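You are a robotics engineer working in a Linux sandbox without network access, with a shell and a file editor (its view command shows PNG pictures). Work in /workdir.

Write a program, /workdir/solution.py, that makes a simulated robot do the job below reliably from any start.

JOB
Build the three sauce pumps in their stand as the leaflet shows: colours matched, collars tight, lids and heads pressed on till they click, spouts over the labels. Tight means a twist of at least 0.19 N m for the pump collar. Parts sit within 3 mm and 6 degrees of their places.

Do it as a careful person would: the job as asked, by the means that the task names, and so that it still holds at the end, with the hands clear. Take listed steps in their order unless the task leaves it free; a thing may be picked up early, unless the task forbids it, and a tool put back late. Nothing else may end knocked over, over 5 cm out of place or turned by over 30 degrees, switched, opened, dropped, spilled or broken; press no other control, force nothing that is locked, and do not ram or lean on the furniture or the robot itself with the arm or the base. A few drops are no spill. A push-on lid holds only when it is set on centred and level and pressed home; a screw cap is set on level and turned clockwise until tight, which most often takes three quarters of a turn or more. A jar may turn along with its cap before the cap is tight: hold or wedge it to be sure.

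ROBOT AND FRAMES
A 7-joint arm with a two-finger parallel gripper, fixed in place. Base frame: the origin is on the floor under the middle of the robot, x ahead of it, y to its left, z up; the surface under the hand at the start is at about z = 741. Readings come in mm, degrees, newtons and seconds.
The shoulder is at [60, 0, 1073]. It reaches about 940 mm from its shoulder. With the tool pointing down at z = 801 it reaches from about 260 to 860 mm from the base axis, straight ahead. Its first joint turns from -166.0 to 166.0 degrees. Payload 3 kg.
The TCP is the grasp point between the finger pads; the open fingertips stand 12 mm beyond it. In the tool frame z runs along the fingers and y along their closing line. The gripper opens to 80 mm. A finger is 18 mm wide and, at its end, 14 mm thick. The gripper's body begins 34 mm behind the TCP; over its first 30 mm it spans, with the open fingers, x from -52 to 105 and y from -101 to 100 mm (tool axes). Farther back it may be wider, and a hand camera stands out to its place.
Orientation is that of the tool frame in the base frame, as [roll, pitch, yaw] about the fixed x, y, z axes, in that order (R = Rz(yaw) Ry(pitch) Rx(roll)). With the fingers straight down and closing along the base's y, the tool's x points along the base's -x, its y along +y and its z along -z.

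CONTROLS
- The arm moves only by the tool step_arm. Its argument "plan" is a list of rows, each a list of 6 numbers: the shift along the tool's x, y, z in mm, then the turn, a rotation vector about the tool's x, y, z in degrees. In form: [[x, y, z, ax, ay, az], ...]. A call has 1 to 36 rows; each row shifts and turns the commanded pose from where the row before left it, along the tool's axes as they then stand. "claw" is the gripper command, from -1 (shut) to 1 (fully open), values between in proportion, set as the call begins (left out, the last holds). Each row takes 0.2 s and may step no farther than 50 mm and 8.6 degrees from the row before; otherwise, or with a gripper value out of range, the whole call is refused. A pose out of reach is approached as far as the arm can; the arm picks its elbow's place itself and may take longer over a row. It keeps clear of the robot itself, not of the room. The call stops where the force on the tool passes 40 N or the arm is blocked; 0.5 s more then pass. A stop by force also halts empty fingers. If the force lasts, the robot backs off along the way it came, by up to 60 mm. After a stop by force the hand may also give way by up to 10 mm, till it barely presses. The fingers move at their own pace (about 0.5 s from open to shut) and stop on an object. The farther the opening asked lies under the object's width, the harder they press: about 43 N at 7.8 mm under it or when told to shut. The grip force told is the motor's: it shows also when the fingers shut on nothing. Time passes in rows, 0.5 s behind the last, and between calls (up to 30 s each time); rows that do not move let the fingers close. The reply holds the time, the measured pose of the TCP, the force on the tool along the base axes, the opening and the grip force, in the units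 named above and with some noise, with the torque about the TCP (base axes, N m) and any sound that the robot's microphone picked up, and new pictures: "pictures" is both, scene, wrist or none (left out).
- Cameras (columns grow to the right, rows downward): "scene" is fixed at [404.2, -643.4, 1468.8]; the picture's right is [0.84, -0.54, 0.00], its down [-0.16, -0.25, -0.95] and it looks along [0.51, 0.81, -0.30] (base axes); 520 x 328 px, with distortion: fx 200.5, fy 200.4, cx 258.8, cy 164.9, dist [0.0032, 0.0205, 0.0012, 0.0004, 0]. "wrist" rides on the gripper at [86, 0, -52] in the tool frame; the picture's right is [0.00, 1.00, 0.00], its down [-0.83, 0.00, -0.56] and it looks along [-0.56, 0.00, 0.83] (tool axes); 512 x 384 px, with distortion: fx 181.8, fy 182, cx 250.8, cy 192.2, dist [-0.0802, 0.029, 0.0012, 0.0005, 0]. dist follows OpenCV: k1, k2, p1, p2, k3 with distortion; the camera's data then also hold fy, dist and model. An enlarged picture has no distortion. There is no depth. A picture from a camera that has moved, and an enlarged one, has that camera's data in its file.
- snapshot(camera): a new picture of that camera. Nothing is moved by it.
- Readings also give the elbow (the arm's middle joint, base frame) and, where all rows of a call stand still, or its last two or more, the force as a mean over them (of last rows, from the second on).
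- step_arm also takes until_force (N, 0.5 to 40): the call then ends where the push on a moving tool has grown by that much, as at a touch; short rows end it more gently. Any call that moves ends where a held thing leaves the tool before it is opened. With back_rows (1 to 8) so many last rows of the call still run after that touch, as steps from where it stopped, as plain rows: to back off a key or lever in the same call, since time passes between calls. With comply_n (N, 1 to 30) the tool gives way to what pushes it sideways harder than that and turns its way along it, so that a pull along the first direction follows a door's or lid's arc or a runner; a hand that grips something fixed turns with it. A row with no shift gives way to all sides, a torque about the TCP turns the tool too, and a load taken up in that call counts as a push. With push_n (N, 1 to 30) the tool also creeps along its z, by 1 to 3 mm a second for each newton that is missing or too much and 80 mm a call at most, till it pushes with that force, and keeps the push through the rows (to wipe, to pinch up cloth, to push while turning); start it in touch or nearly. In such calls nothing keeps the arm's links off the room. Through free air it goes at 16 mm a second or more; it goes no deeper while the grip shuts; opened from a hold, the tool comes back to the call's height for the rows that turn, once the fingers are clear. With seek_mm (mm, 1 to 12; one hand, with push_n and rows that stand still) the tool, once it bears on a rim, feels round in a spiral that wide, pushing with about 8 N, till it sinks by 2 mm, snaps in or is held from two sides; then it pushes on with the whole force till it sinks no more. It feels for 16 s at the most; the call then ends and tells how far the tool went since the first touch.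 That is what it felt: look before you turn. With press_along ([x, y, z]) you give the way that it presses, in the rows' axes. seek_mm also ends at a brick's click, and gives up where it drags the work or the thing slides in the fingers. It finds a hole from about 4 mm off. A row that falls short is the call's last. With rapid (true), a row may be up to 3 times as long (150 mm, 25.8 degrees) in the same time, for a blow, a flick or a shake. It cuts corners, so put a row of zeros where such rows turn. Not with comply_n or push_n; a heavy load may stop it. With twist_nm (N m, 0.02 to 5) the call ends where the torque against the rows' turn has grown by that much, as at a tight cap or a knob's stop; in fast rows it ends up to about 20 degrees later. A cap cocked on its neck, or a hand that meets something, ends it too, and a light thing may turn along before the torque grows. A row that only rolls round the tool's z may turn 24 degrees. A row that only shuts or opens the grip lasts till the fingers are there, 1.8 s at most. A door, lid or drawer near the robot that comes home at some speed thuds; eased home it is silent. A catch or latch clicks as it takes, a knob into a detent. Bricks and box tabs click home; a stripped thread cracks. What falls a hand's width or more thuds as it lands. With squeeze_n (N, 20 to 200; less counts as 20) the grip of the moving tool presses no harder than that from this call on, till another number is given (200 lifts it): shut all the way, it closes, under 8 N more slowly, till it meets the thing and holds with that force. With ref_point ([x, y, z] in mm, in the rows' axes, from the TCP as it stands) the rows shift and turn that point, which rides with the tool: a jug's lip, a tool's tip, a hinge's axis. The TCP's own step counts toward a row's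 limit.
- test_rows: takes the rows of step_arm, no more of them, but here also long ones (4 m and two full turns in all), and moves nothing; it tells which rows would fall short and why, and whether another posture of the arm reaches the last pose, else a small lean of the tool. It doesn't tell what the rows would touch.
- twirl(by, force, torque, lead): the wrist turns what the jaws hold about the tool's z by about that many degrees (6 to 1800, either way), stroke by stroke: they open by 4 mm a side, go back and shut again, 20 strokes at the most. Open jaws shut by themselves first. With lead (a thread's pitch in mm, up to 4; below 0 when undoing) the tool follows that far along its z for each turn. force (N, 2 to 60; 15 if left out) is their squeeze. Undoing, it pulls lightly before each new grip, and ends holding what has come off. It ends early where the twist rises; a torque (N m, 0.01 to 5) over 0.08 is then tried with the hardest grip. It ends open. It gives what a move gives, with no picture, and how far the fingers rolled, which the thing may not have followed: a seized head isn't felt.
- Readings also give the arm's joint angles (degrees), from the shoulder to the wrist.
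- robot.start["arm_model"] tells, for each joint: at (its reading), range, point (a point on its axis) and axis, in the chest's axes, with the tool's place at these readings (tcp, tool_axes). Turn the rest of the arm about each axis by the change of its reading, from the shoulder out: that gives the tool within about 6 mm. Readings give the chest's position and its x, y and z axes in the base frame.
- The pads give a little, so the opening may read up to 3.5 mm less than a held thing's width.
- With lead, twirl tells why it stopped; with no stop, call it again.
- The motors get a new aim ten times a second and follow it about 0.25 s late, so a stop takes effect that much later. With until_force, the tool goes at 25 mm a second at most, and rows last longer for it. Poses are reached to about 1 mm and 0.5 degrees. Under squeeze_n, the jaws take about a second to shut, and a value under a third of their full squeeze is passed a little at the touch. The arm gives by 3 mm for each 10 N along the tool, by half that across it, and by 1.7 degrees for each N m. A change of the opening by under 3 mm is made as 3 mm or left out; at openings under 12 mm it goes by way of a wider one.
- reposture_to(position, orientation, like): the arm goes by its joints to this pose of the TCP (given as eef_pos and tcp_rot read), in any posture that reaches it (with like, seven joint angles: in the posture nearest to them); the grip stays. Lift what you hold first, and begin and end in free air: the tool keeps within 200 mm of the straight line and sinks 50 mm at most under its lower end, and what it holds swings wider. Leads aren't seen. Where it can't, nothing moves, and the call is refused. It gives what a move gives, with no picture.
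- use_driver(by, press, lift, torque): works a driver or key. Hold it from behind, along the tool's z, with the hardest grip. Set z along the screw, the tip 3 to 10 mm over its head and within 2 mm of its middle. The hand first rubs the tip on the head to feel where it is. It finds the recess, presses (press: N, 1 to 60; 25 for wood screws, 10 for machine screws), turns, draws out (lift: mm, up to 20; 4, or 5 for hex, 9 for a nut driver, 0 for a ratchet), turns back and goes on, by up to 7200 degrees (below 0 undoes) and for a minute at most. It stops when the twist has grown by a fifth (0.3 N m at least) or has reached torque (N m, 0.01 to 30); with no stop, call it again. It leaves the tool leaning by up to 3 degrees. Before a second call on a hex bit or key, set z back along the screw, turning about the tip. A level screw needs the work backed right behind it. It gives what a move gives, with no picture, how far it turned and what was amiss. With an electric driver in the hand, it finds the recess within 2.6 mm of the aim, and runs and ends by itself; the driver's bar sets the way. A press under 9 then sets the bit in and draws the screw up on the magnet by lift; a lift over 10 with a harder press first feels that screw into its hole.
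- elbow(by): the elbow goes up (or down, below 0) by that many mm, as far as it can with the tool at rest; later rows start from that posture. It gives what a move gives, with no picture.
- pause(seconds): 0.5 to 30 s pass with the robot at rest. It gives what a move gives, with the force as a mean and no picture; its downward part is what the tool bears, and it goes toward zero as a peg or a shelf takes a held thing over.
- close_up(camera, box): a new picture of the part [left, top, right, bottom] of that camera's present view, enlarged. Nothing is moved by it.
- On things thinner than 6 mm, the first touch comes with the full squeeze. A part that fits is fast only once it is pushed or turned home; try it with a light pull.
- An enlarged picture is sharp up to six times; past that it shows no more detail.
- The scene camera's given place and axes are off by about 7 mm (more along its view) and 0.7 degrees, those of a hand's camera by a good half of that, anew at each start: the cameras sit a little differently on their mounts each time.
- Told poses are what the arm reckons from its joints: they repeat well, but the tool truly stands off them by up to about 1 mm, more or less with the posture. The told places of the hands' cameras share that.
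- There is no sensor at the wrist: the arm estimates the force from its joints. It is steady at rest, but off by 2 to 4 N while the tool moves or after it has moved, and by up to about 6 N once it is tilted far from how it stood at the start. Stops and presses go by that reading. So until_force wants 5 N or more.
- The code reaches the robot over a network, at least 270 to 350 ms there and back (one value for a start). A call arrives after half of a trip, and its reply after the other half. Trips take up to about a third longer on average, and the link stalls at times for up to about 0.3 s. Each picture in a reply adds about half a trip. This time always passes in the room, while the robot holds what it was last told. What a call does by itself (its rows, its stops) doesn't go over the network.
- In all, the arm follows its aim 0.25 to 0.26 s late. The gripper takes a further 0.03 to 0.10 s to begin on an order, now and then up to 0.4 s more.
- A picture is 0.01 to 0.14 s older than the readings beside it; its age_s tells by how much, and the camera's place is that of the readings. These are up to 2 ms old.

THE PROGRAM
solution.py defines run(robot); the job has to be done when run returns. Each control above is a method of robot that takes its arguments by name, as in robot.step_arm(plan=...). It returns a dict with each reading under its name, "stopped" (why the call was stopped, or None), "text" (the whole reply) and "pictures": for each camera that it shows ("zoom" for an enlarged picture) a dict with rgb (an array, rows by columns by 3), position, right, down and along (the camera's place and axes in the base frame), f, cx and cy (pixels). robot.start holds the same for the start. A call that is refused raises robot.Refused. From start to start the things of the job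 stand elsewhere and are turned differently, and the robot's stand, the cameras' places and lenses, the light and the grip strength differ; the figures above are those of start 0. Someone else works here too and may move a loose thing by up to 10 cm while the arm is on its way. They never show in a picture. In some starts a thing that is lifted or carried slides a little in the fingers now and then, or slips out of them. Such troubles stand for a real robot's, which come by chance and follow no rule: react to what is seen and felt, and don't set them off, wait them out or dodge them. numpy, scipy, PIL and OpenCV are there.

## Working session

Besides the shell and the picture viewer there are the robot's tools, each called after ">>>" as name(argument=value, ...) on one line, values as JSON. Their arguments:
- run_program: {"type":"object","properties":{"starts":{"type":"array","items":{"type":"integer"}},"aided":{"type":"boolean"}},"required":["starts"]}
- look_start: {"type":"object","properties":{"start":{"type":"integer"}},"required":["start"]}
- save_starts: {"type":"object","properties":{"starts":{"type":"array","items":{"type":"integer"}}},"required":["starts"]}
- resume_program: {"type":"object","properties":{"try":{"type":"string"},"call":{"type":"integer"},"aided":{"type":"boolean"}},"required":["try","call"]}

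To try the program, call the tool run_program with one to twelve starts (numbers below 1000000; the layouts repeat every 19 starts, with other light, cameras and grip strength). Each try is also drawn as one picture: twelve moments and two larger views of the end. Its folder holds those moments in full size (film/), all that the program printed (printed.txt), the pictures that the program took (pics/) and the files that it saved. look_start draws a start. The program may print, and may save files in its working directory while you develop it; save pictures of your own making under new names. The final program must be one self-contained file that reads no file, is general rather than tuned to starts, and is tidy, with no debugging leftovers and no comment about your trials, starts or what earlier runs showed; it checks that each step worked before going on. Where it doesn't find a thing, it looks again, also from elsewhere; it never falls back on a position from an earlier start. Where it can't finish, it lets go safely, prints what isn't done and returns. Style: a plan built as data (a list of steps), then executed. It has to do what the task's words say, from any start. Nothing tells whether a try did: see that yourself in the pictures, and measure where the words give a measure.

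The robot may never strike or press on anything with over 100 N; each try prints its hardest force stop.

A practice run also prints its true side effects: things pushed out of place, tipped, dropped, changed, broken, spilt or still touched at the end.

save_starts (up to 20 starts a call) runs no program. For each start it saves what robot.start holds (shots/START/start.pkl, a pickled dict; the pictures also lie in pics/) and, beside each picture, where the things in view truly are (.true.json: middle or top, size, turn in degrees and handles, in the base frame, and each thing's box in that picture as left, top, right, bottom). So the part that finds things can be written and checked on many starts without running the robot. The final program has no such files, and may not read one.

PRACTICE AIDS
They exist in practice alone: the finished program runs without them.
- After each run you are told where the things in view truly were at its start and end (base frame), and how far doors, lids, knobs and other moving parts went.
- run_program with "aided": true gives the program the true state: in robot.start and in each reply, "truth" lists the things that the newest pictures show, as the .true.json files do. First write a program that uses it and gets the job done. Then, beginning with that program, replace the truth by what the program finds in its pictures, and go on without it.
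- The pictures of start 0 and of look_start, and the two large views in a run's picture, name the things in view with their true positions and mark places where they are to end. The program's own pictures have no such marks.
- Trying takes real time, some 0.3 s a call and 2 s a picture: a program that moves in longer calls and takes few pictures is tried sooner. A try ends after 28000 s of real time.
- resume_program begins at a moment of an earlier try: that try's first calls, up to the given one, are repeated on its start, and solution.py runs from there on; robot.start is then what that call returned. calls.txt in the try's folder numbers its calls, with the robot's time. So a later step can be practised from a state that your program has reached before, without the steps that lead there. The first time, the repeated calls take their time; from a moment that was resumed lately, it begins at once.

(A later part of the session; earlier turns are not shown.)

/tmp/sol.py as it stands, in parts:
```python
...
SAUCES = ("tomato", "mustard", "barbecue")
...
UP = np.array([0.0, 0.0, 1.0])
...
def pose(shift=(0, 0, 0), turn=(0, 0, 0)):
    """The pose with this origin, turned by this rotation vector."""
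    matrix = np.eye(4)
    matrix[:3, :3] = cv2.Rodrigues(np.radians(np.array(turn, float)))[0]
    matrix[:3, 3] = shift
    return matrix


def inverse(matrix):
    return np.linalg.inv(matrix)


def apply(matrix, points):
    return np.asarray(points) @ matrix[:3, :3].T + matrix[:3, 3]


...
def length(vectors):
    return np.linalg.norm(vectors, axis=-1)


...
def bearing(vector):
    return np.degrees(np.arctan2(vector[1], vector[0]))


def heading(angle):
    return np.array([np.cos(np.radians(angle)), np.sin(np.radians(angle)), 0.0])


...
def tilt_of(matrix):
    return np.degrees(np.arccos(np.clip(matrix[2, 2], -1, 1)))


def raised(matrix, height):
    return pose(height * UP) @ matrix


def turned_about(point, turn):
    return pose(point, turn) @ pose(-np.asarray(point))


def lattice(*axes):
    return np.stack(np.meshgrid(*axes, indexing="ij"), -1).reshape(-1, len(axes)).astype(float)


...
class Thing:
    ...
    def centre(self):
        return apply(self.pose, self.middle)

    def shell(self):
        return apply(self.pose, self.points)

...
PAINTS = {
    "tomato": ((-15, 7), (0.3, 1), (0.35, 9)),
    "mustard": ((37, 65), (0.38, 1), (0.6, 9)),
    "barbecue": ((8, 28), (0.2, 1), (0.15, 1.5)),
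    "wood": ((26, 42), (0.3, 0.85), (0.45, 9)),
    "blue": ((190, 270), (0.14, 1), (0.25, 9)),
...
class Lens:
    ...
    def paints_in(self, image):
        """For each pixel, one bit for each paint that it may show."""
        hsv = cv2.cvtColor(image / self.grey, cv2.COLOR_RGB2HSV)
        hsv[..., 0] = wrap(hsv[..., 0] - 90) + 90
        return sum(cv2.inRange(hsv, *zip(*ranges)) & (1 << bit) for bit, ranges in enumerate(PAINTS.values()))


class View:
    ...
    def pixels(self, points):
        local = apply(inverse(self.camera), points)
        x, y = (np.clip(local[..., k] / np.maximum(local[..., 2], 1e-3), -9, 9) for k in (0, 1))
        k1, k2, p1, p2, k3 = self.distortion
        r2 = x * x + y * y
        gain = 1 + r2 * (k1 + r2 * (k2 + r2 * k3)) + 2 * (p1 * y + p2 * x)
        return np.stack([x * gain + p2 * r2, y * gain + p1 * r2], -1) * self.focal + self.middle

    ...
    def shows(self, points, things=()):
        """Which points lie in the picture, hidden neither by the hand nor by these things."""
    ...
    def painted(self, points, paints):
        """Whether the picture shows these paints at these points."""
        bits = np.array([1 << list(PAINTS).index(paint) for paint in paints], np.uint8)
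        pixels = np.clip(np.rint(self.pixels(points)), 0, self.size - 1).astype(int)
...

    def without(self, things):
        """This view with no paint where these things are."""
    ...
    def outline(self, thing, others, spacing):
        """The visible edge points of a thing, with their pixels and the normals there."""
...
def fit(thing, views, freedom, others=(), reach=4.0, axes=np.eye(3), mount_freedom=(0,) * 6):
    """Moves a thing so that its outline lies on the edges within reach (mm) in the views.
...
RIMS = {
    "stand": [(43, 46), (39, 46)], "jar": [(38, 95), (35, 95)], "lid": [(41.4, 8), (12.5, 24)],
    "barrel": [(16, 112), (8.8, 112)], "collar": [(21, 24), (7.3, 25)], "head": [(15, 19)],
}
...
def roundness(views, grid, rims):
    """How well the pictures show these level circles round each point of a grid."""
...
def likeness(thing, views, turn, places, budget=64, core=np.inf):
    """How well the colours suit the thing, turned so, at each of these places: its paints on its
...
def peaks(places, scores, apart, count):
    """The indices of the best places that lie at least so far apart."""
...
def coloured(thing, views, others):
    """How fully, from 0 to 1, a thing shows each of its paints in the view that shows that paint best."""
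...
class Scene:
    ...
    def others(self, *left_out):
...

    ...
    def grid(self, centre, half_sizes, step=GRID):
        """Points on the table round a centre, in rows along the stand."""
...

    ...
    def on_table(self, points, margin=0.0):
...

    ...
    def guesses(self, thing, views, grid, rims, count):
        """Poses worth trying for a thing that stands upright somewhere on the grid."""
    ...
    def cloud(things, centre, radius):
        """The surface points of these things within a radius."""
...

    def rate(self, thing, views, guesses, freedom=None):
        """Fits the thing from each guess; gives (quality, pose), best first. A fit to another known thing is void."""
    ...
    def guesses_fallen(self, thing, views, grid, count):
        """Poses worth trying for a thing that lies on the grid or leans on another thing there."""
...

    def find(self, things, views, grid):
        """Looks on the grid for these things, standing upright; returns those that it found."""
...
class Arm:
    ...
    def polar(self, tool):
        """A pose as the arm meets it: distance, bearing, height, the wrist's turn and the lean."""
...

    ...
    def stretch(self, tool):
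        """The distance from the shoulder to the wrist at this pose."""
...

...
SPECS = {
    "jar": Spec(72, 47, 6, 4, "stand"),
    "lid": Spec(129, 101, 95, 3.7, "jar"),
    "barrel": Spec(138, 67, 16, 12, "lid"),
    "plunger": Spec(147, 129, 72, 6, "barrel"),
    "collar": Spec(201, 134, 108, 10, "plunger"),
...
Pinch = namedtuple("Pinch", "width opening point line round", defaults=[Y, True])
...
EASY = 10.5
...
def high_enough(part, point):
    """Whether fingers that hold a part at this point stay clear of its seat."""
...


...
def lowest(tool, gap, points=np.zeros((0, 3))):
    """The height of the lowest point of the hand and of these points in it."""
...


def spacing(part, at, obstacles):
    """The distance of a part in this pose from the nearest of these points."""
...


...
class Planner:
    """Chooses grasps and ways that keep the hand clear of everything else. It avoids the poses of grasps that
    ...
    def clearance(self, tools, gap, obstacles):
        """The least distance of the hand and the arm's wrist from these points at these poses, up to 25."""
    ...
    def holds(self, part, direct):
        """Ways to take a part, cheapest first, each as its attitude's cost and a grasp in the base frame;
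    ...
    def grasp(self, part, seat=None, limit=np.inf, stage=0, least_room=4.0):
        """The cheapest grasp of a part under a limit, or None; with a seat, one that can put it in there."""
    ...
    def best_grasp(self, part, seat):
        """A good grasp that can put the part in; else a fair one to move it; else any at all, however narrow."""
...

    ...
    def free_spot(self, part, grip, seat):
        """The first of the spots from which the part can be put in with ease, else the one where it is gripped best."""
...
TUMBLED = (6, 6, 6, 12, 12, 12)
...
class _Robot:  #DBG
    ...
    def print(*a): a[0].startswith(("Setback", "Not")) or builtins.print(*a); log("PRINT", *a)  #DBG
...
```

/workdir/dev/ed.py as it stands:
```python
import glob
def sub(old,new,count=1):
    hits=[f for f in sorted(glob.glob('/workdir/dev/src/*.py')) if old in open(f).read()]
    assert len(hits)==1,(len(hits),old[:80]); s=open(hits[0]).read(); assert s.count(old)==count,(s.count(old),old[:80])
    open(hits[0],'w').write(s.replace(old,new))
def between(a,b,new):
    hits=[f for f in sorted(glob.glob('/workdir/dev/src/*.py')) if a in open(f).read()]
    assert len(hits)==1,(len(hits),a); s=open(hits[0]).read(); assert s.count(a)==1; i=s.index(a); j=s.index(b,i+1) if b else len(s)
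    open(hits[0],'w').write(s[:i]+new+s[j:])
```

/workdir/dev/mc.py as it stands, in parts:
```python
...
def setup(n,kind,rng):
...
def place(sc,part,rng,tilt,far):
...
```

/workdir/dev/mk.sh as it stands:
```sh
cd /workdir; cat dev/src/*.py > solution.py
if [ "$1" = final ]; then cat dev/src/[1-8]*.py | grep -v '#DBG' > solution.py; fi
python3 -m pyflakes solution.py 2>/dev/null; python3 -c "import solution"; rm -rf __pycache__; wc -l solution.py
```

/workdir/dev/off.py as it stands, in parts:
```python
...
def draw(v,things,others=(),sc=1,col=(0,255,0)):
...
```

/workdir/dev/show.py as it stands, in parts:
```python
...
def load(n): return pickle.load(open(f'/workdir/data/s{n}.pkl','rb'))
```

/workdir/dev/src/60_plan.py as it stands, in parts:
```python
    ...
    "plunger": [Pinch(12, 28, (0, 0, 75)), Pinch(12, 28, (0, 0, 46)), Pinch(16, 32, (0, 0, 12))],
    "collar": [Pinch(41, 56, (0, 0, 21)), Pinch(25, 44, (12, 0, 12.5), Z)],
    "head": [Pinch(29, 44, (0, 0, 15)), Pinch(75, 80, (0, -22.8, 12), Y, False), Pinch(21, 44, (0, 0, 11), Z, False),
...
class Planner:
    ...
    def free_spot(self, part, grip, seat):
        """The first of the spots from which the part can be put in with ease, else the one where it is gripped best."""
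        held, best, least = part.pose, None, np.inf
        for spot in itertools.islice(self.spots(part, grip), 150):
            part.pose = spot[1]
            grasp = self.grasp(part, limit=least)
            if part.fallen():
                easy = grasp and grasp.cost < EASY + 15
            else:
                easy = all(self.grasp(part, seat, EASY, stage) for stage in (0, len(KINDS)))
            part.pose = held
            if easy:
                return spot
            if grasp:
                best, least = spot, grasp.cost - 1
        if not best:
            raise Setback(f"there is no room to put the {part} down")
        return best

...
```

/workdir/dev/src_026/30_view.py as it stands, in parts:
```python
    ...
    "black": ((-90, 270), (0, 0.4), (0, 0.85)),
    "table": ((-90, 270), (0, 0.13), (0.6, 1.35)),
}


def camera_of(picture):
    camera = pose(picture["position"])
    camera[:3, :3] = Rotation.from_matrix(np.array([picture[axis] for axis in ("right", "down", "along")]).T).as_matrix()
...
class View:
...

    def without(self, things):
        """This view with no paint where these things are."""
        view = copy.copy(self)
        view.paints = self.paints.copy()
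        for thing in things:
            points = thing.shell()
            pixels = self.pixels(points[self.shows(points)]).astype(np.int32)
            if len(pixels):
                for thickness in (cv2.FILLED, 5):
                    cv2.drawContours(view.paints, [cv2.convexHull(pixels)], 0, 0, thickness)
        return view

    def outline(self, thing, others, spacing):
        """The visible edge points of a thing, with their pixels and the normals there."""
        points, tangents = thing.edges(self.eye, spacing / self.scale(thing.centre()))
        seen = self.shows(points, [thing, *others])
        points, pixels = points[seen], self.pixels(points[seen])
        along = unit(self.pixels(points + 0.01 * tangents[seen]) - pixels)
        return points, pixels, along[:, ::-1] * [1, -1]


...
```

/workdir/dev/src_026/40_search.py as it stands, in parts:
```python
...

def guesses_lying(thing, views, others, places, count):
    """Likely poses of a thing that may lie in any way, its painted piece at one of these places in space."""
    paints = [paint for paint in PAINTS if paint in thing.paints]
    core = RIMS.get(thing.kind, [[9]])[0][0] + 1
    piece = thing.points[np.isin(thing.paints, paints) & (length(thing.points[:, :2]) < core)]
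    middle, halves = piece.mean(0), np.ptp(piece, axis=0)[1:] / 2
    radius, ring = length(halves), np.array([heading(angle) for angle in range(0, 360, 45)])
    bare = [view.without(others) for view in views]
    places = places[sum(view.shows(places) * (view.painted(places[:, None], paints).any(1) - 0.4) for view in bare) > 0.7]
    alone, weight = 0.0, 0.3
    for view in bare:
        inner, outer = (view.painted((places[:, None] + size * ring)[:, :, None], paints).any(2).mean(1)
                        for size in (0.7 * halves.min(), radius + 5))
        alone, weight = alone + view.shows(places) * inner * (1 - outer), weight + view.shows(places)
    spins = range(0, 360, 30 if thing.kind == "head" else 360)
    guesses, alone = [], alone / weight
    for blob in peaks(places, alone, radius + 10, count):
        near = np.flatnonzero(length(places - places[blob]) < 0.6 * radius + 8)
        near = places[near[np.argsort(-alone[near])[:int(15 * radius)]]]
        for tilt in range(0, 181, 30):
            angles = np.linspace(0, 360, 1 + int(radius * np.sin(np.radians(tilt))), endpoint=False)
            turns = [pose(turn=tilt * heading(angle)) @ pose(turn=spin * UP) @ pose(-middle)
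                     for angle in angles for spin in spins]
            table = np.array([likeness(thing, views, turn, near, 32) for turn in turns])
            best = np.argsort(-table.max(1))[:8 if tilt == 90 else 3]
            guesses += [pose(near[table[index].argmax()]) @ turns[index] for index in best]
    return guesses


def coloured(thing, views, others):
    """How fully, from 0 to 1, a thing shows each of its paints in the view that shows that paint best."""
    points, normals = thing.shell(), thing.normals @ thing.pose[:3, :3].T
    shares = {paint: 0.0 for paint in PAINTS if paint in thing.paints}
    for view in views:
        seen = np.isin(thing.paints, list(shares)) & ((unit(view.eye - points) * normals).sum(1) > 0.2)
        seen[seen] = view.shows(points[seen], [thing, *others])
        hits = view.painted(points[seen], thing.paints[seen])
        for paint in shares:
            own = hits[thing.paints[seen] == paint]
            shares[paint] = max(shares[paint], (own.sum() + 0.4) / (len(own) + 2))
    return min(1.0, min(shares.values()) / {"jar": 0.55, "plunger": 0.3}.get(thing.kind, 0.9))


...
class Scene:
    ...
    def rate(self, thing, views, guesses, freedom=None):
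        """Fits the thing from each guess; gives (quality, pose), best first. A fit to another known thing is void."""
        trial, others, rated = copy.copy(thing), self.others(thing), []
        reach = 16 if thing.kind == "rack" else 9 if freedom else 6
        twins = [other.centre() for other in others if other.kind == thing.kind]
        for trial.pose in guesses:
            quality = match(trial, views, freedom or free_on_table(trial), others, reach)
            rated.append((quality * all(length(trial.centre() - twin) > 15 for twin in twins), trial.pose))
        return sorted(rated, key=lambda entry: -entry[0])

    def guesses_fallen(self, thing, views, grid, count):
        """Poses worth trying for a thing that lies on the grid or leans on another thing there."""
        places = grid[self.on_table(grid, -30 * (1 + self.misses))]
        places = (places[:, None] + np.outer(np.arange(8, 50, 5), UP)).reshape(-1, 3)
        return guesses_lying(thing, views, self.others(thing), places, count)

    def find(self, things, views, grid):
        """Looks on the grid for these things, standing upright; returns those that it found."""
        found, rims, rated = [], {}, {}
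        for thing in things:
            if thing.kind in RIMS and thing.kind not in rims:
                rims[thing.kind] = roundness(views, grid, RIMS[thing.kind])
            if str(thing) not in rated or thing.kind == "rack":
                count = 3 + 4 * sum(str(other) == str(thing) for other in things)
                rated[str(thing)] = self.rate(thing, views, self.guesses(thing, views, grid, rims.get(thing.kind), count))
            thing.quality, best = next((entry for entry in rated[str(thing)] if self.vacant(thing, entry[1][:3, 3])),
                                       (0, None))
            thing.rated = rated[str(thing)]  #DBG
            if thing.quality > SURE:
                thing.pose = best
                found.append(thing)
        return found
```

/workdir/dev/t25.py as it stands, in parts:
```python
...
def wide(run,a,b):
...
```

```bash
cd /workdir/dev && cat > p.py <<'E'
from ed import *
sub('''"collar": [Pinch(41, 56, (0, 0, 21)), ''','''"collar": [Pinch(41, 56, (0, 0, 21)), Pinch(41, 56, (0, 0, 8)), ''')
E
python p.py; cat > q.py <<'E'
from mc import *
rng=np.random.default_rng(1)
for i in range(19):
    sc,arm,pl,part,sauce=setup(i%19,'plunger',rng)
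    if not place(sc,part,rng,90,(40,100)): continue
    if i in (7,10,17):
        near=[(round(spacing(part,part.pose,t.shell()),0),t.kind) for t in sc.others(part)]
        print(i,sorted(near)[:4])
    if i!=0: continue
    seat=pl.seat('plunger',sauce)
    g=pl.best_grasp(part,seat); tool=part.pose@g.way[-1]; grip=inverse(tool)@part.pose@g.swept@g.squaring; arm.aim=tool; arm.gap=g.pinch.width
    part.pose=pl.free_spot(part,grip,seat)[1]; print(part.pose)
    for k,(c,g) in zip(range(6),pl.holds(part,False)): print(c,g.pinch.point,arm.polar(g.way[0]),lowest(g.way[0],28)-sc.table, pl.clearance(g.way,28,sc.cloud(sc.others(part),part.centre(),400)),arm.stretch(g.way[0]))
E
python q.py
```

```text
[[ -0.    -0.19   0.98 608.1 ]
 [ -0.     0.98   0.19 126.79]
 [ -1.    -0.    -0.   748.49]
 [  0.     0.     0.     1.  ]]
14.6 (0, 0, 46) [608.75  12.88 756.53  -1.77   1.3   41.98] 1.1654346968206255 25.0 689.6328229060016
19.767633908179207 (0, 0, 46) [608.75  12.88 760.67  -7.15  -4.42  43.15] 1.0109261996331043 25.0 693.6418037437265
19.767633908179207 (0, 0, 46) [608.75  12.88 760.67   3.61   7.08  42.79] 1.0109261996331043 25.0 692.4951619977446
21.849999999999987 (0, 0, 46) [608.75  12.88 756.53   8.23  -6.01  41.57] 1.1654346968206255 25.0 688.2999263496786
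21.85 (0, 0, 46) [608.75  12.88 756.53 -11.77   8.57  41.12] 1.1654346968206255 25.0 686.8454926756099
23.649999999999988 (0, 0, 46) [608.75  12.88 756.31 -11.77   9.79  46.99] 0.32478039697957684 25.0 709.4636132780792
7 [(np.float64(16.0), 'rack'), (np.float64(28.0), 'head'), (np.float64(40.0), 'barrel'), (np.float64(40.0), 'barrel')]
10 [(np.float64(9.0), 'rack'), (np.float64(30.0), 'plunger'), (np.float64(40.0), 'barrel'), (np.float64(40.0), 'barrel')]
17 [(np.float64(10.0), 'rack'), (np.float64(27.0), 'head'), (np.float64(33.0), 'plunger'), (np.float64(40.0), 'barrel')]
```

```bash
cd /workdir/dev && cat > p.py <<'E'
from ed import *
sub("easy = grasp and grasp.cost < EASY + 15","easy = grasp and grasp.cost < EASY + 15 and high_enough(part, grasp.pinch.point)")
E
python p.py; sh mk.sh; python mc.py 19 plunger:90 collar:180; cat cases.py t25.py; python -c "
import pickle
for c in pickle.load(open('/workdir/data/cases.pkl','rb')): print(c)"
```

```text
1964 solution.py
    7 495 -28 NOGRIP;    10 343 92 NOGRIP;    17 293 82 NOGRIP;
 plunger:90 {'NOGRIP0': 3, 'ok1': 6, 'ok2': 10} 12s

 collar:180 {'ok2': 9, 'ok3': 10} 105s
# collects the dropped parts of the practice runs, with their true places
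from t25 import *
import os,re
def collect():
    out=[]
    for d in sorted(glob.glob('/workdir/runs/02[346789]_*')+glob.glob('/workdir/runs/03*_*')):
        run=os.path.basename(d)
        if not os.path.exists(d+'/snaps.pkl'): continue
        S=snaps(run); calls=[int(l.split()[0]) for l in open(d+'/calls.txt') if l.split()[3]=='snapshot']; L=open(d+'/log.txt').read().split('\n')
        for i,l in enumerate(L):
            m=re.match(r'\s*(\d+) PRINT FAULT drop (.*?) \d+ \[(.*)\]',l)
            if not m: continue
            n,name,at_=int(m[1]),m[2],np.array(m[3].split(),float)
            end=next(int(x.split()[0]) for x in L[i+1:] if ' grasp ' in x or 'no room' in x or 'nowhere' in x or 'STEP' in x)
            C=[c for c in calls if n<c<=end][:3]
            if len(C)<3: continue
            s=next(s for s in S if s['pic']==C[-1]); v,sc=restore(run,s); kind=name.split()[-1]
            T=[t for c in C for t in next(s for s in S if s['pic']==c).get('truth') or [] if t['name'].split()[-1]==kind and (name==kind or t['name'].split()[0]==name.split()[0])
               and all(length(o.centre()-t['centre'])>12 for o in sc.others() if o.kind==kind)]
            if T: out.append((run,C[0],C[-1],name,at_,np.array(T[-1]['centre']),T[-1]['tilt'],length(np.subtract(T[0]['centre'],T[-1]['centre']))))
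    return out
if __name__=='__main__':
    C=collect(); pickle.dump(C,open('/workdir/data/cases.pkl','wb'))
    for c in C: print(c[0],c[1],c[3],c[5],c[6],round(c[7]),round(length((c[4]-c[5])[:2])),end=' | ')
from dbg import *
import time
def wide(run,a,b):
    calls=[int(l.split()[0]) for l in open(f'/workdir/runs/{run}/calls.txt') if l.split()[3]=='snapshot']
    S=snaps(run); R=[restore(run,next(s for s in S if s['pic']==n)) for n in calls if a<=n<=b]
    return [v for v,_ in R],R[-1][1]
CASES=[('023_start2',507,513,'plunger',(480,148)),('023_start2',237,249,'barrel',(317,438)),('023_start2',250,262,'barrel',None),('023_start17',196,204,'barrel',(-19,658)),('023_start6',54,64,'jar',(102,799)),('023_start17',76,83,'jar',(96,698)),('023_start6',400,412,'collar',(405,319)),('023_start2',628,641,'collar',(317,512))]
if __name__=='__main__':
  for run,a,b,kind,place in CASES:
    V,sc=wide(run,a,b); part=next(p for p in sc.parts if p.kind==kind and p.pose is None); t0=time.time()
    grid=sc.grid(place,(240,240),5) if place else sc.whole_table(6)
    G=sc.guesses_fallen(part,V,grid,5 if place else 8); t1=time.time()
    R=sc.rate(part,V,G,(6,6,6,12,12,12))
    print(run,kind,len(V),len(G),f"{t1-t0:.1f}s {time.time()-t1:.1f}s",'blobs',*[apply(g,part.middle).round().astype(int) for g in G[::22]])
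    print('    ',*[f"{q:.2f}{apply(P,part.middle).round().astype(int)}t{tilt_of(P):.0f}" for q,P in R[:5]])
('023_start13', 84, 88, 'mustard jar', array([224.3, 646.6, 832.4]), array([-114., 1597.,   31.]), 90, np.float64(33.25657829663178))
('023_start17', 78, 82, 'mustard jar', array([ 96.8, 698.6, 870.6]), array([-56., 703., 775.]), 90, np.float64(0.0))
('023_start17', 220, 225, 'barrel', array([-23.4, 673.6, 814.3]), array([-43., 629., 764.]), 68, np.float64(0.0))
('023_start2', 239, 244, 'barrel', array([317.2, 438.5, 882.1]), array([338., 370., 750.]), 85, np.float64(0.0))
('023_start6', 56, 62, 'tomato jar', array([102.6, 799.1, 816.5]), array([175., 722., 787.]), 90, np.float64(0.0))
('024_start0', 84, 88, 'barbecue jar', array([241. , 644.2, 805.9]), array([258., 563., 779.]), 90, np.float64(0.0))
('024_start0', 438, 450, 'collar', array([374.3, 444.1, 845.9]), array([341., 461., 762.]), 90, np.float64(0.0))
('024_start13', 84, 88, 'mustard jar', array([224.5, 648.4, 797.9]), array([ 147., 1015.,  771.]), 90, np.float64(0.0))
('024_start17', 78, 82, 'mustard jar', array([ -6.3, 764.9, 803.7]), array([ 88., 783., 775.]), 90, np.float64(0.0))
('024_start2', 238, 242, 'barrel', array([318.3, 438.7, 881.2]), array([379., 499., 750.]), 85, np.float64(0.0))
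('024_start2', 368, 374, 'plunger', array([480.7, 148.7, 870.1]), array([199., -96.,  53.]), 93, np.float64(0.0))
('024_start6', 75, 79, 'mustard jar', array([137.3, 658.7, 815.4]), array([219., 725., 787.]), 90, np.float64(0.0))
('026_start0', 93, 97, 'barbecue jar', array([267.5, 687.3, 875.1]), array([191., 637., 779.]), 90, np.float64(0.0))
('026_start0', 358, 362, 'plunger', array([553.2, 403.7, 920.6]), array([570., 286., 748.]), 93, np.float64(0.0))
('026_start11', 94, 98, 'mustard jar', array([424.5, 543.9, 879.6]), array([427., 542., 895.]), 0, np.float64(0.0))
('026_start11', 447, 455, 'barrel', array([442. , 512.2, 897.3]), array([500., 564., 802.]), 107, np.float64(452.3571597753262))
('026_start11', 520, 525, 'plunger', array([453.2, 504.7, 889.7]), array([503., 501., 785.]), 56, np.float64(0.0))
('026_start11', 752, 764, 'collar', array([339.3, 414.8, 926.9]), array([479., 389., 767.]), 90, np.float64(0.0))
('026_start14', 58, 62, 'tomato jar', array([411.4, 514. , 834.5]), array([412., 515., 785.]), 0, np.float64(0.0))
('026_start14', 363, 375, 'plunger', array([566.5, 336.6, 911.8]), array([583., 269., 740.]), 93, np.float64(0.0))
('026_start15', 64, 68, 'barbecue jar', array([579.1, 588.6, 874.9]), array([741., 491., 779.]), 90, np.float64(0.0))
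('026_start15', 491, 497, 'plunger', array([547. , 371.1, 920.4]), array([510., 309., 748.]), 93, np.float64(0.0))
('026_start3', 76, 80, 'mustard jar', array([533.8, 344.8, 845.2]), array([607., 359., 782.]), 90, np.float64(0.0))
('026_start5', 65, 69, 'tomato jar', array([403.7, 612.7, 875.8]), array([277., 773., 779.]), 90, np.float64(0.0))
('026_start5', 213, 224, 'mustard lid', array([606.9, 410.6, 875.5]), array([662., 490., 757.]), 166, np.float64(0.0))
('026_start5', 445, 449, 'plunger', array([585.2, 384.1, 920.8]), array([583., 384., 859.]), 0, np.float64(0.0))
('026_start5', 701, 713, 'collar', array([428.5, 602.3, 921.5]), array([104., 835., 762.]), 90, np.float64(614.0317581363362))
('026_start7', 78, 82, 'mustard jar', array([494.2, 410.5, 872.4]), array([496., 408., 833.]), 0, np.float64(0.0))
('026_start7', 365, 369, 'tomato lid', array([567.3, 262.8, 872.3]), array([562., 266., 797.]), 3, np.float64(0.0))
('026_start8', 155, 159, 'tomato lid', array([459.1, 437.9, 883.4]), array([431., 459., 834.]), 100, np.float64(0.0))
('026_start8', 432, 436, 'plunger', array([393.5, 499.1, 896. ]), array([393., 498., 868.]), 1, np.float64(0.0))
```

```bash
cd /workdir/dev && cat dbg.py | head -30; cat > t27.py <<'E'
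# the lost-part search on recorded cases
from t25 import *
from multiprocessing import Pool
cv2.setNumThreads(1)
C=[c for c in pickle.load(open('/workdir/data/cases.pkl','rb')) if c[5][2]>700 and c[7]<5]
def one(c):
    run,a,b,name,at_,true,tilt,_=c
    V,sc=wide(run,a,b); part=next(p for p in sc.parts if str(p)==name and p.pose is None); t0=time.time()
    pl=Planner(None,sc); grid=sc.grid(at_,(190,190))
    G=sc.guesses(part,V,grid,roundness(V,grid,RIMS.get(part.kind,())),8); G+=[g@turned_about(part.middle,(0,180,0)) for g in G]
    R=sc.rate(part,V,G); spec=SPECS[part.kind]
    G=[raised(pl.seat(part.kind,s),h) for s in SAUCES for h in (0,spec.narrows-spec.seat)]
    G+=sc.guesses_fallen(part,V,sc.grid(at_,(240,240),5),5)
    R=sorted(R+sc.rate(part,V,G,TUMBLED),key=lambda e:-e[0])
    good=[i for i,(q,P) in enumerate(R) if length(apply(P,part.middle)-true)<9 and abs(tilt_of(P)-tilt)<12]
    q,P=R[0]
    return f"{run[1:]} {a} {name.split()[-1]} t{tilt}: top {q:.2f} d{length(apply(P,part.middle)-true):.0f} t{tilt_of(P):.0f}"+("" if good and good[0]==0 else f"  <<< true rank {good[0]} q{R[good[0]][0]:.2f}" if good else "  <<< none")+f" {time.time()-t0:.0f}s"
if __name__=='__main__':
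    sel=[c for c in C if len(sys.argv)<2 or any(f"{c[0]}:{c[1]}".endswith(s) for s in sys.argv[1:])]
    with Pool(2) as p: print('\n'.join(p.map(one,sel,1)))
E
OMP_NUM_THREADS=1 OPENBLAS_NUM_THREADS=1 python t27.py
```

```text
from off import *
from PIL import Image
def snaps(run): return pickle.load(open(glob.glob(f'/workdir/runs/{run}/snaps.pkl')[0],'rb'))
def picfile(run,n):
    calls=[int(l.split()[0]) for l in open(f'/workdir/runs/{run}/calls.txt') if l.split()[3] in ('snapshot','close_up')]
    fs=sorted((g for g in glob.glob(f'/workdir/runs/{run}/pics/*.png') if '/000_' not in g),key=lambda g:int(g.split('/')[-1].split('_')[0]))
    return fs[calls.index(n)]
def restore(run,s):
    f=picfile(run,s['pic'])
    p=json.load(open(f[:-3]+'json')); p['rgb']=np.array(Image.open(f).convert('RGB'))
    L=Lens(); L.mount=s['mount']; L.grey=np.float32(s['grey']); v=View(p,s['tool'],s['gap'],L)
    sc=Scene(); sc.table,sc.top=s['table'],s['top']
    for t,(P,pump) in zip([sc.stand,sc.leaflet,*sc.racks,*sc.parts],s['things']): t.pose,t.pump=P,pump
    sc.held=None if s['held'] is None else sc.parts[s['held']]
    return v,sc
def at(run,n):
    S=snaps(run); n=max(s['pic'] for s in S if s['pic']<=n); return restore(run,[s for s in S if s['pic']==n][-1])
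if __name__=='__main__':
    ims=[]
    for a in sys.argv[1:]:
        if '_' in a: run=a; continue
        v,sc=at(run,abs(int(a))); im=draw(v,[t for t in sc.others() if t.kind!='leaflet'] if int(a)>0 else [],sc=1.25)
        cv2.putText(im,f'{run} {a}',(4,16),0,.55,(0,255,255),2); ims.append(im)
    k=min(3,len(ims))
    while len(ims)%k: ims.append(ims[0]*0)
    cv2.imwrite('/workdir/v/a.png',np.vstack([np.hstack(ims[i:i+k]) for i in range(0,len(ims),k)])[...,::-1])
23_start17 78 jar t90: top 0.99 d3 t90 14s
23_start17 220 barrel t68: top 0.99 d2 t68 14s
23_start2 239 barrel t85: top 0.91 d1 t84 12s
23_start6 56 jar t90: top 0.99 d0 t89 16s
24_start0 84 jar t90: top 0.67 d2 t91 12s
24_start0 438 collar t90: top 0.56 d17 t77  <<< none 6s
24_start13 84 jar t90: top 0.22 d585 t2  <<< none 4s
24_start17 78 jar t90: top 0.92 d2 t91 16s
24_start2 238 barrel t85: top 0.94 d2 t88 13s
24_start6 75 jar t90: top 0.98 d1 t91 14s
26_start0 93 jar t90: top 0.96 d1 t90 14s
26_start0 358 plunger t93: top 0.58 d4 t97 3s
26_start11 94 jar t0: top 0.36 d142 t49  <<< none 15s
26_start11 520 plunger t56: top 0.27 d295 t0  <<< none 1s
26_start11 752 collar t90: top 0.46 d39 t103  <<< none 6s
26_start14 58 jar t0: top 0.86 d1 t1 5s
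26_start14 363 plunger t93: top 0.57 d2 t94 3s
26_start15 64 jar t90: top 0.46 d30 t87  <<< none 6s
26_start15 491 plunger t93: top 0.47 d26 t146  <<< true rank 3 q0.45 3s
26_start3 76 jar t90: top 0.95 d1 t90 14s
26_start5 65 jar t90: top 0.98 d2 t90 11s
26_start5 213 lid t166: top 0.76 d2 t167 6s
26_start5 445 plunger t0: top 0.54 d1 t1 1s
26_start7 78 jar t0: top 0.38 d140 t146  <<< none 14s
26_start7 365 lid t3: top 0.22 d64 t99  <<< none 2s
26_start8 155 lid t100: top 0.03 d56 t16  <<< none 1s
26_start8 432 plunger t1: top 0.55 d1 t2 1s
```

```bash
cd /workdir/dev && cat > t28.py <<'E'
from t27 import *
ims=[]
for c in C:
    if not any(f"{c[0]}:{c[1]}".endswith(s) for s in sys.argv[1:]): continue
    run,a,b,name,at_,true,tilt,_=c
    V,sc=wide(run,a,b); row=[]
    for v in V[:3]:
        u=v.pixels(true); im=cv2.getRectSubPix(v.rgb,(110,110),tuple(map(float,np.clip(u,0,v.size)))); im=cv2.resize(im,None,fx=2,fy=2,interpolation=cv2.INTER_CUBIC); row.append(im)
    cv2.putText(row[0],f'{run} {name}',(2,12),0,.4,(0,255,255),1); ims.append(np.hstack(row))
if len(ims)%2: ims.append(ims[0]*0)
cv2.imwrite('/workdir/v/a.png',np.vstack([np.hstack(ims[i:i+2]) for i in range(0,len(ims),2)])[...,::-1])
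E
python t28.py 0:438 13:84 11:94 11:520 11:752 15:64 7:78 7:365 8:155
```

```text
(no output)
```

View /workdir/v/a.png

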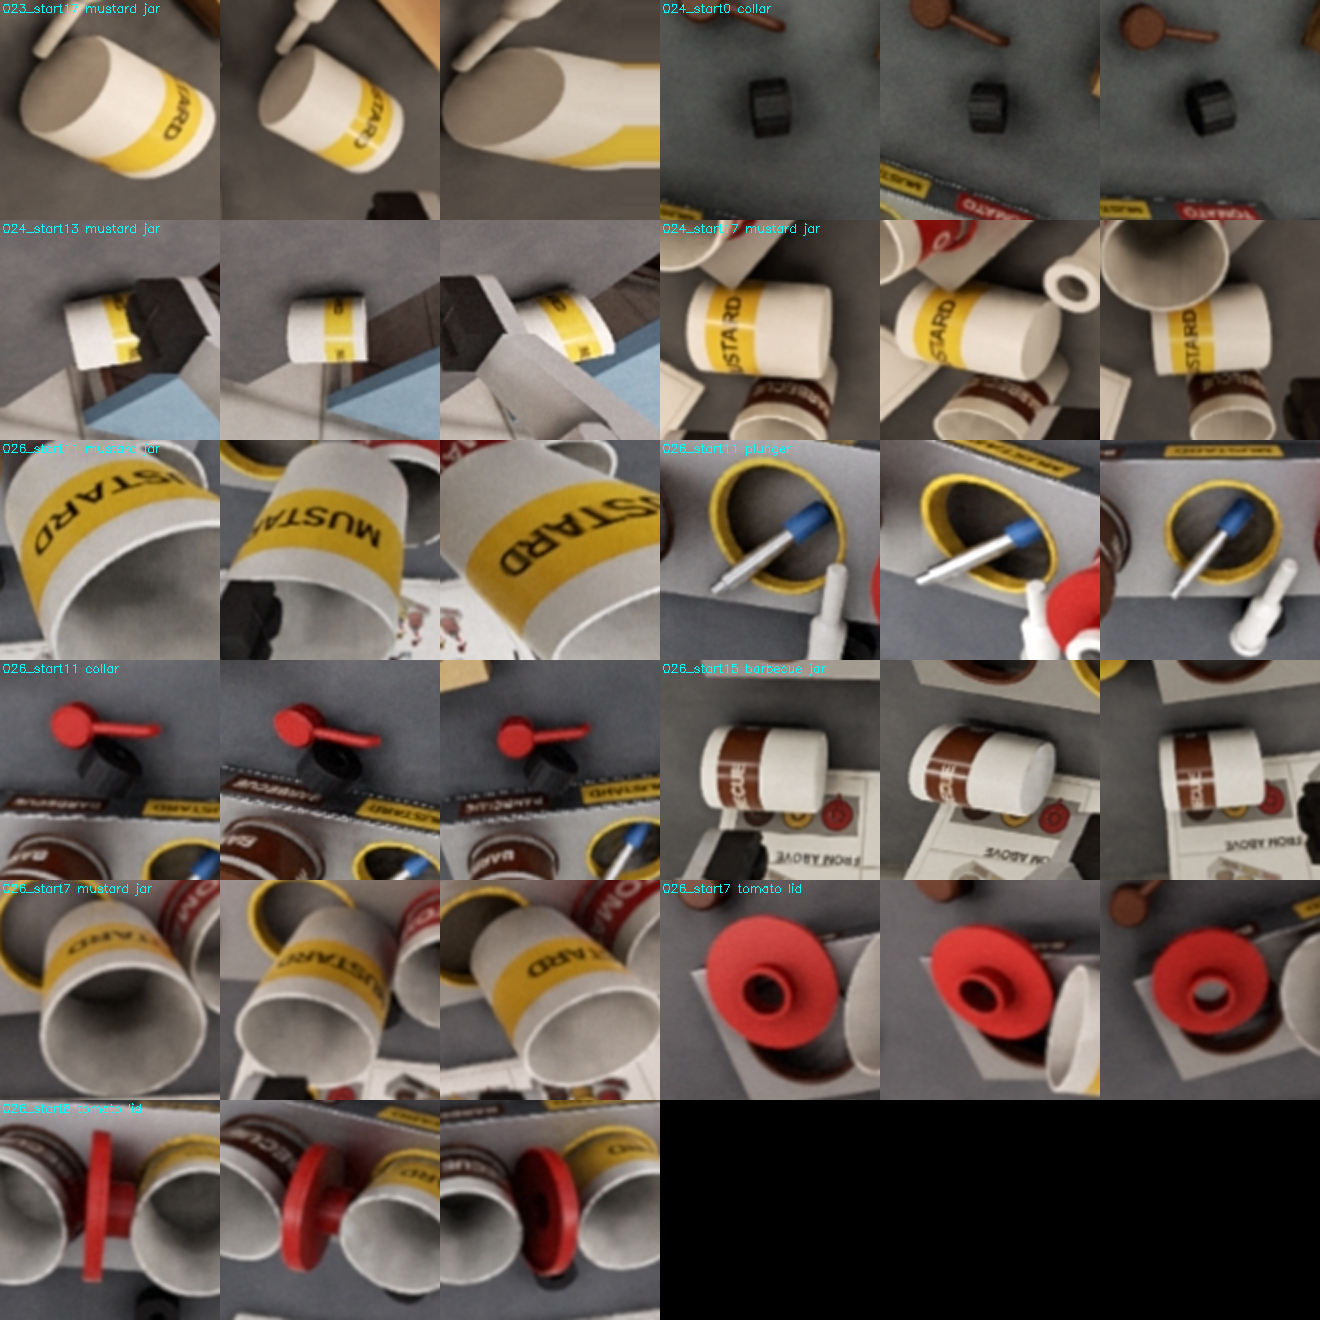

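```bash
cd /workdir/dev && cat > p.py <<'E'
from ed import *
between("    def without(self, things):","    def outline(self",'''    def without(self, things):
        """This view with the paints of these things wiped off."""
        view = copy.copy(self)
        view.paints = self.paints.copy()
        for thing, (bit, paint) in itertools.product(things, enumerate(PAINTS)):
            points = thing.shell()[np.isin(thing.paints, ALIKE.get(paint, paint))]
            pixels, mask = self.pixels(points[self.shows(points)]).astype(np.int32), np.zeros_like(self.paints)
            for thickness in (cv2.FILLED, 5) if len(pixels) else ():
                cv2.drawContours(mask, [cv2.convexHull(pixels)], 0, 1 << bit, thickness)
            view.paints &= ~mask
        return view

''')
sub('''    "table": ((-90, 270), (0, 0.13), (0.6, 1.35)),
}
''','''    "table": ((-90, 270), (0, 0.13), (0.6, 1.35)),
}

# What else may pass for a paint in light or shade.
ALIKE = {"barbecue": ["barbecue", "tomato", "wood"], "white": ["white", "plain"], "black": ["black", "plain"]}
''')
between("def guesses_lying(thing, views","def coloured(",'''def patchiness(views, places, paints, inner, outer):
    """How well these paints fill a circle of the inner radius round each place, and end before the outer one."""
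    ring, total, weight = np.array([heading(angle) for angle in range(0, 360, 45)]), 0.0, 0.3
    for view in views:
        within, beyond = (view.painted((places[:, None] + radius * ring)[:, :, None], paints).any(2).mean(1)
                          for radius in (inner, outer))
        total, weight = total + view.shows(places) * within * (1 - beyond), weight + view.shows(places)
    return total / weight


def guesses_lying(thing, views, others, places, table, count):
    """Likely poses of a thing that may lie in any way over the table, its painted piece near one of these places."""
    paints = [paint for paint in PAINTS if paint in thing.paints]
    core = RIMS.get(thing.kind, [[9]])[0][0] + 1
    piece = thing.points[np.isin(thing.paints, paints) & (length(thing.points[:, :2]) < core)]
    middle, halves = piece.mean(0), np.ptp(piece, axis=0)[1:] / 2
    radius, bare = length(halves), [view.without(others) for view in views]
    places = places[sum(view.shows(places) * (view.painted(places[:, None], paints).any(1) - 0.4) for view in bare) > 0.7]
    patch, guesses = (paints, 0.7 * halves.min(), radius + 5), []
    for place in places[peaks(places, patchiness(bare, places, *patch), radius + 10, count)]:
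        near = place + lattice(*[np.linspace(-1, 1, 15) * (0.6 * radius + 8)] * 3)
        near = near[near[:, 2] > table + 5]
        near = near[np.argsort(-patchiness(views, near, *patch))[:int(25 * radius)]]
        for tilt in range(0, 181, 30):
            angles = np.linspace(0, 360, 1 + int(radius * np.sin(np.radians(tilt))), endpoint=False)
            turns = [pose(turn=tilt * heading(angle)) @ pose(turn=spin * UP) @ pose(-middle)
                     for angle in angles for spin in range(0, 360, 30 if thing.kind == "head" else 360)]
            gaps = np.array([near[:, 2] + apply(turn, thing.points)[:, 2].min() - table for turn in turns])
            scores = np.array([likeness(thing, views, turn, near, 32) for turn in turns]) - (gaps < -5) - 0.1 * (gaps > 5)
            best = np.argsort(-scores.max(1))[:8 if tilt == 90 else 3]
            guesses += [pose(near[scores[index].argmax()]) @ turns[index] for index in best]
    return guesses


''')
between("    def guesses_fallen(self, thing","    def find(self, things",'''    def guesses_fallen(self, thing, views, grid, count):
        """Poses worth trying for a thing that lies on the grid, or leans or lies on another thing there."""
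        places = grid[self.on_table(grid, -30 * (1 + self.misses))]
        places = (places[:, None] + np.outer(np.arange(8, 165, 6), UP)).reshape(-1, 3)
        props, board = (cKDTree(self.cloud(things, self.stand.centre(), 2000)).query(places, distance_upper_bound=60)[0]
                        for things in (self.others(thing, self.leaflet), self.others(self.stand, *self.racks, *self.parts)))
        places = places[((props < thing.radius) | (places[:, 2] < self.table + 50)) & (board > 7)]
        return guesses_lying(thing, views, self.others(thing), places, self.table, count)

''')
sub('''            rated.append((quality * all(length(trial.centre() - twin) > 15 for twin in twins), trial.pose))
''','''            void = trial.shell()[:, 2].min() < self.table - 5 or any(length(trial.centre() - twin) < 15 for twin in twins)
            rated.append((quality * (not void), trial.pose))
''')
sub('''gives (quality, pose), best first. A fit to another known thing is void."""''','''gives (quality, pose), best first. A fit that sinks into the table,
        or is one to another known thing, is void."""''')
E
python p.py; OMP_NUM_THREADS=1 OPENBLAS_NUM_THREADS=1 python t27.py
```

```text
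23_start17 78 jar t90: top 0.99 d3 t90 26s
23_start17 220 barrel t68: top 0.99 d2 t68 27s
23_start2 239 barrel t85: top 0.91 d1 t84 25s
23_start6 56 jar t90: top 0.99 d0 t89 27s
24_start0 84 jar t90: top 0.97 d1 t89 25s
24_start0 438 collar t90: top 0.50 d10 t0  <<< none 10s
24_start13 84 jar t90: top 0.22 d585 t2  <<< none 27s
24_start17 78 jar t90: top 0.92 d1 t90 27s
24_start2 238 barrel t85: top 0.93 d2 t87 25s
24_start6 75 jar t90: top 0.98 d1 t91 27s
26_start0 93 jar t90: top 0.96 d1 t90 21s
26_start0 358 plunger t93: top 0.51 d62 t86  <<< true rank 1 q0.44 4s
26_start11 94 jar t0: top 0.93 d1 t0 28s
26_start11 520 plunger t56: top 0.59 d16 t81  <<< true rank 1 q0.58 4s
26_start11 752 collar t90: top 0.55 d17 t40  <<< none 10s
26_start14 58 jar t0: top 0.86 d1 t1 24s
26_start14 363 plunger t93: top 0.60 d3 t94 4s
26_start15 64 jar t90: top 0.97 d2 t90 28s
26_start15 491 plunger t93: top 0.49 d3 t88 4s
26_start3 76 jar t90: top 0.96 d1 t90 25s
26_start5 65 jar t90: top 0.98 d2 t90 20s
26_start5 213 lid t166: top 0.76 d1 t167 17s
26_start5 445 plunger t0: top 0.54 d1 t1 2s
26_start7 78 jar t0: top 0.88 d1 t0 24s
26_start7 365 lid t3: top 0.79 d0 t4 18s
26_start8 155 lid t100: top 0.87 d1 t101 18s
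26_start8 432 plunger t1: top 0.55 d1 t2 2s
```

```bash
cd /workdir/dev && cat > q.py <<'E'
from t27 import *
ims=[]
for c in C:
    if c[3]!='collar': continue
    run,a,b,name,at_,true,tilt,_=c
    V,sc=wide(run,a,b); part=next(p for p in sc.parts if str(p)==name and p.pose is None)
    G=[pose(true,a*UP)@pose(turn=(0,90,0))@pose(-part.middle) for a in range(0,360,15)]
    R=sc.rate(part,V,G); print([(round(q,2),round(bearing(P[:,2])),round(length(apply(P,part.middle)-true))) for q,P in R[:4]])
    R2=sc.rate(part,V,G,TUMBLED); print([(round(q,2),round(bearing(P[:,2])),round(tilt_of(P)),round(length(apply(P,part.middle)-true))) for q,P in R2[:4]])
    part.pose=R[0][1]; print(coloured(part,V,[]), V[0].lens.grey); row=[]
    part.pose=None; G=sc.guesses_fallen(part,V,sc.grid(at_,(240,240),5),5); part.pose=R[0][1]
    print(sorted([(round(length(apply(P,part.middle)-true)),round(bearing(P[:,2])),round(tilt_of(P))) for P in G])[:14])
    for v in V[:3]:
        u=v.pixels(true); im=cv2.getRectSubPix(np.uint8(np.clip(draw(v,[part],sc=4)*1.8,0,255)),(220,220),tuple(map(float,4*u))); row.append(im)
        m=np.uint8((v.paints&64)>0)*255; row.append(np.dstack([cv2.resize(cv2.getRectSubPix(m,(55,55),tuple(map(float,u))),(220,220))]*3))
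    ims.append(np.hstack(row))
cv2.imwrite('/workdir/v/a.png',np.vstack(ims)[...,::-1])
E
python q.py | sed 's/np.float64//g'
```

```text
[(np.float32(0.91), 153, 2), (np.float32(0.89), 151, 2), (np.float32(0.88), 152, 2), (np.float32(0.87), 150, 2)]
[(np.float32(0.87), 151, 91, 1), (np.float32(0.87), 152, 91, 2), (np.float32(0.87), 152, 91, 2), (np.float32(0.87), 152, 91, 2)]
1.0 [81.32 82.   78.67]
[(87, 25, 90), (93, 11, 90), (95, 41, 60), (97, -7, 150), (100, -76, 90), (102, -4, 90), (104, -90, 180), (106, -162, 90), (108, -106, 120), (108, 0, 0), (109, -173, 30), (109, -118, 150), (110, 40, 90), (111, 159, 30)]
[(np.float32(0.64), 16, 2), ((0.63), 15, 2), ((0.62), 20, 2), ((0.62), 13, 2)]
[((0.72), 14, 95, 2), ((0.7), 13, 95, 2), ((0.7), 14, 94, 2), ((0.69), 13, 95, 2)]
0.978395061728395 [ 96.5   96.55 101.17]
[(17, 104, 150), (18, -176, 90), (19, -162, 90), (19, 76, 150), (19, 139, 60), (19, 169, 90), (21, -32, 90), (21, 0, 0), (22, -18, 90), (22, -4, 90), (22, 83, 90), (22, 106, 120), (23, -118, 30), (23, -90, 180)]
```

View /workdir/v/a.png

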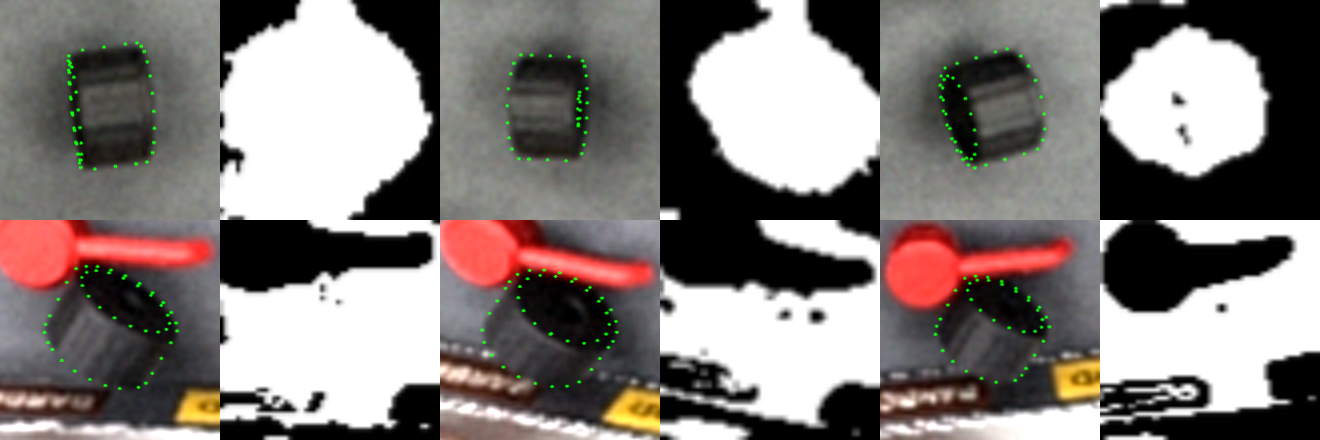

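```bash
cd /workdir/dev && cat > p.py <<'E'
from ed import *
sub('''    def without(self, things):''','''    def unshaded(self):
        """This view, in which shadows no longer pass for black."""
        view = copy.copy(self)
        view.paints = self.lens.paints_in(1.4 * self.smooth)
        return view

    def without(self, things):''')
sub('''        return guesses_lying(thing, views, self.others(thing), places, self.table, count)''','''        views = [view.unshaded() if "black" in thing.paints else view for view in views]
        return guesses_lying(thing, views, self.others(thing), places, self.table, count)''')
E
python p.py; OMP_NUM_THREADS=1 OPENBLAS_NUM_THREADS=1 python t27.py 0:438 11:752; grep -n "" ../runs/026_start5/log.txt | sed -n '/FAULT drop mustard lid/,+28p' | cut -c1-150 | grep -v true
```

```text
24_start0 438 collar t90: top 0.72 d3 t88 9s
26_start11 752 collar t90: top 0.66 d2 t93 9s
108: 208 PRINT FAULT drop mustard lid 7 [606.9 410.6 875.5]
109: 210 PRINT Setback: the held thing left the tool
110: 214 verify 0.53 0.28 [679.2 493.5 753.6] 0.00
111: 215 verify 0.42 0.28 [674.4 491.7 753.6] 180.00
112: 216 verify 0.39 0.18 [691.1 511.6 753.6] 0.00
113: 219 verify 0.57 0.37 [677.0 503.5 753.6] 0.00
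114: 220 verify 0.56 0.32 [677.3 494.6 753.6] 0.00
115: 221 verify 0.28 0.15 [680.1 478.9 753.6] 0.00
116: 222 verify 0.27 0.15 [682.1 494.5 753.6] 180.00
117: 225 verify 0.56 0.17 [682.3 496.2 753.6] 0.00
118: 226 verify 0.53 0.27 [677.1 502.2 753.6] 0.00
119: 227 verify 0.30 0.21 [674.8 502.8 753.6] 180.00
120: 228 verify 0.30 0.13 [685.0 493.1 753.6] 180.00
121: 229 verify 0.73 0.61 [665.0 487.6 772.1] 14.35
122: 230 verify 0.72 0.57 [660.2 488.4 757.5] 162.44
123: 231 verify 0.67 0.61 [661.9 489.4 755.6] 166.80
124: 232 verify 0.62 0.22 [687.4 500.1 742.2] 147.83
125: 232 grasp 22.33 12.25 1 [777.6 38.6 787.7 40.3 4.6 3.9]
126: 235 confirm True [663.1 489.7 760.0] [0.34 -0.08] 14.35
128: 237 confirm True [662.8 489.5 760.0] [-0.29 -0.15] 14.35
130: 240 closed 0.00 [0.40 0.30 0.10]
131: 242 PRINT Setback: the fingers missed the mustard lid
132: 243 grasp 22.32 12.25 1 [777.5 38.6 787.7 40.3 4.6 3.9]
133: 246 confirm True [662.8 489.6 760.0] [0.08 0.06] 14.35
135: 248 confirm True [663.0 489.7 760.0] [0.18 0.11] 14.35
```

```bash
cd /workdir/dev && cat > q.py <<'E'
from t27 import *
run='026_start5'; V,sc=wide(run,213,224); part=next(p for p in sc.parts if p.kind=='lid' and p.pose is None)
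true=np.array([662,490,757.]); G=[pose(true,a*UP)@pose(turn=(0,166,0))@pose(-part.middle) for a in range(0,360,45)]
ims=[]
for n in (231,214):
    v,_=at(run,n); part.pose=None
    R=sc.rate(part,[v]+V,G,TUMBLED); part.pose=R[0][1]; print(R[0][0],part.centre(),fit(part,[v],(1,1,0,0,0,0),(),1),coloured(part,[v],()))
    ims+=[draw(v,[part])]
cv2.imwrite('/workdir/v/a.png',np.hstack(ims)[...,::-1])
E
python q.py
```

```text
0.87606835 [662.41 490.46 756.96] 0.7412557 0.826783114992722
0.8565397 [662.77 490.7  756.33] 0.91574115 1.0
```

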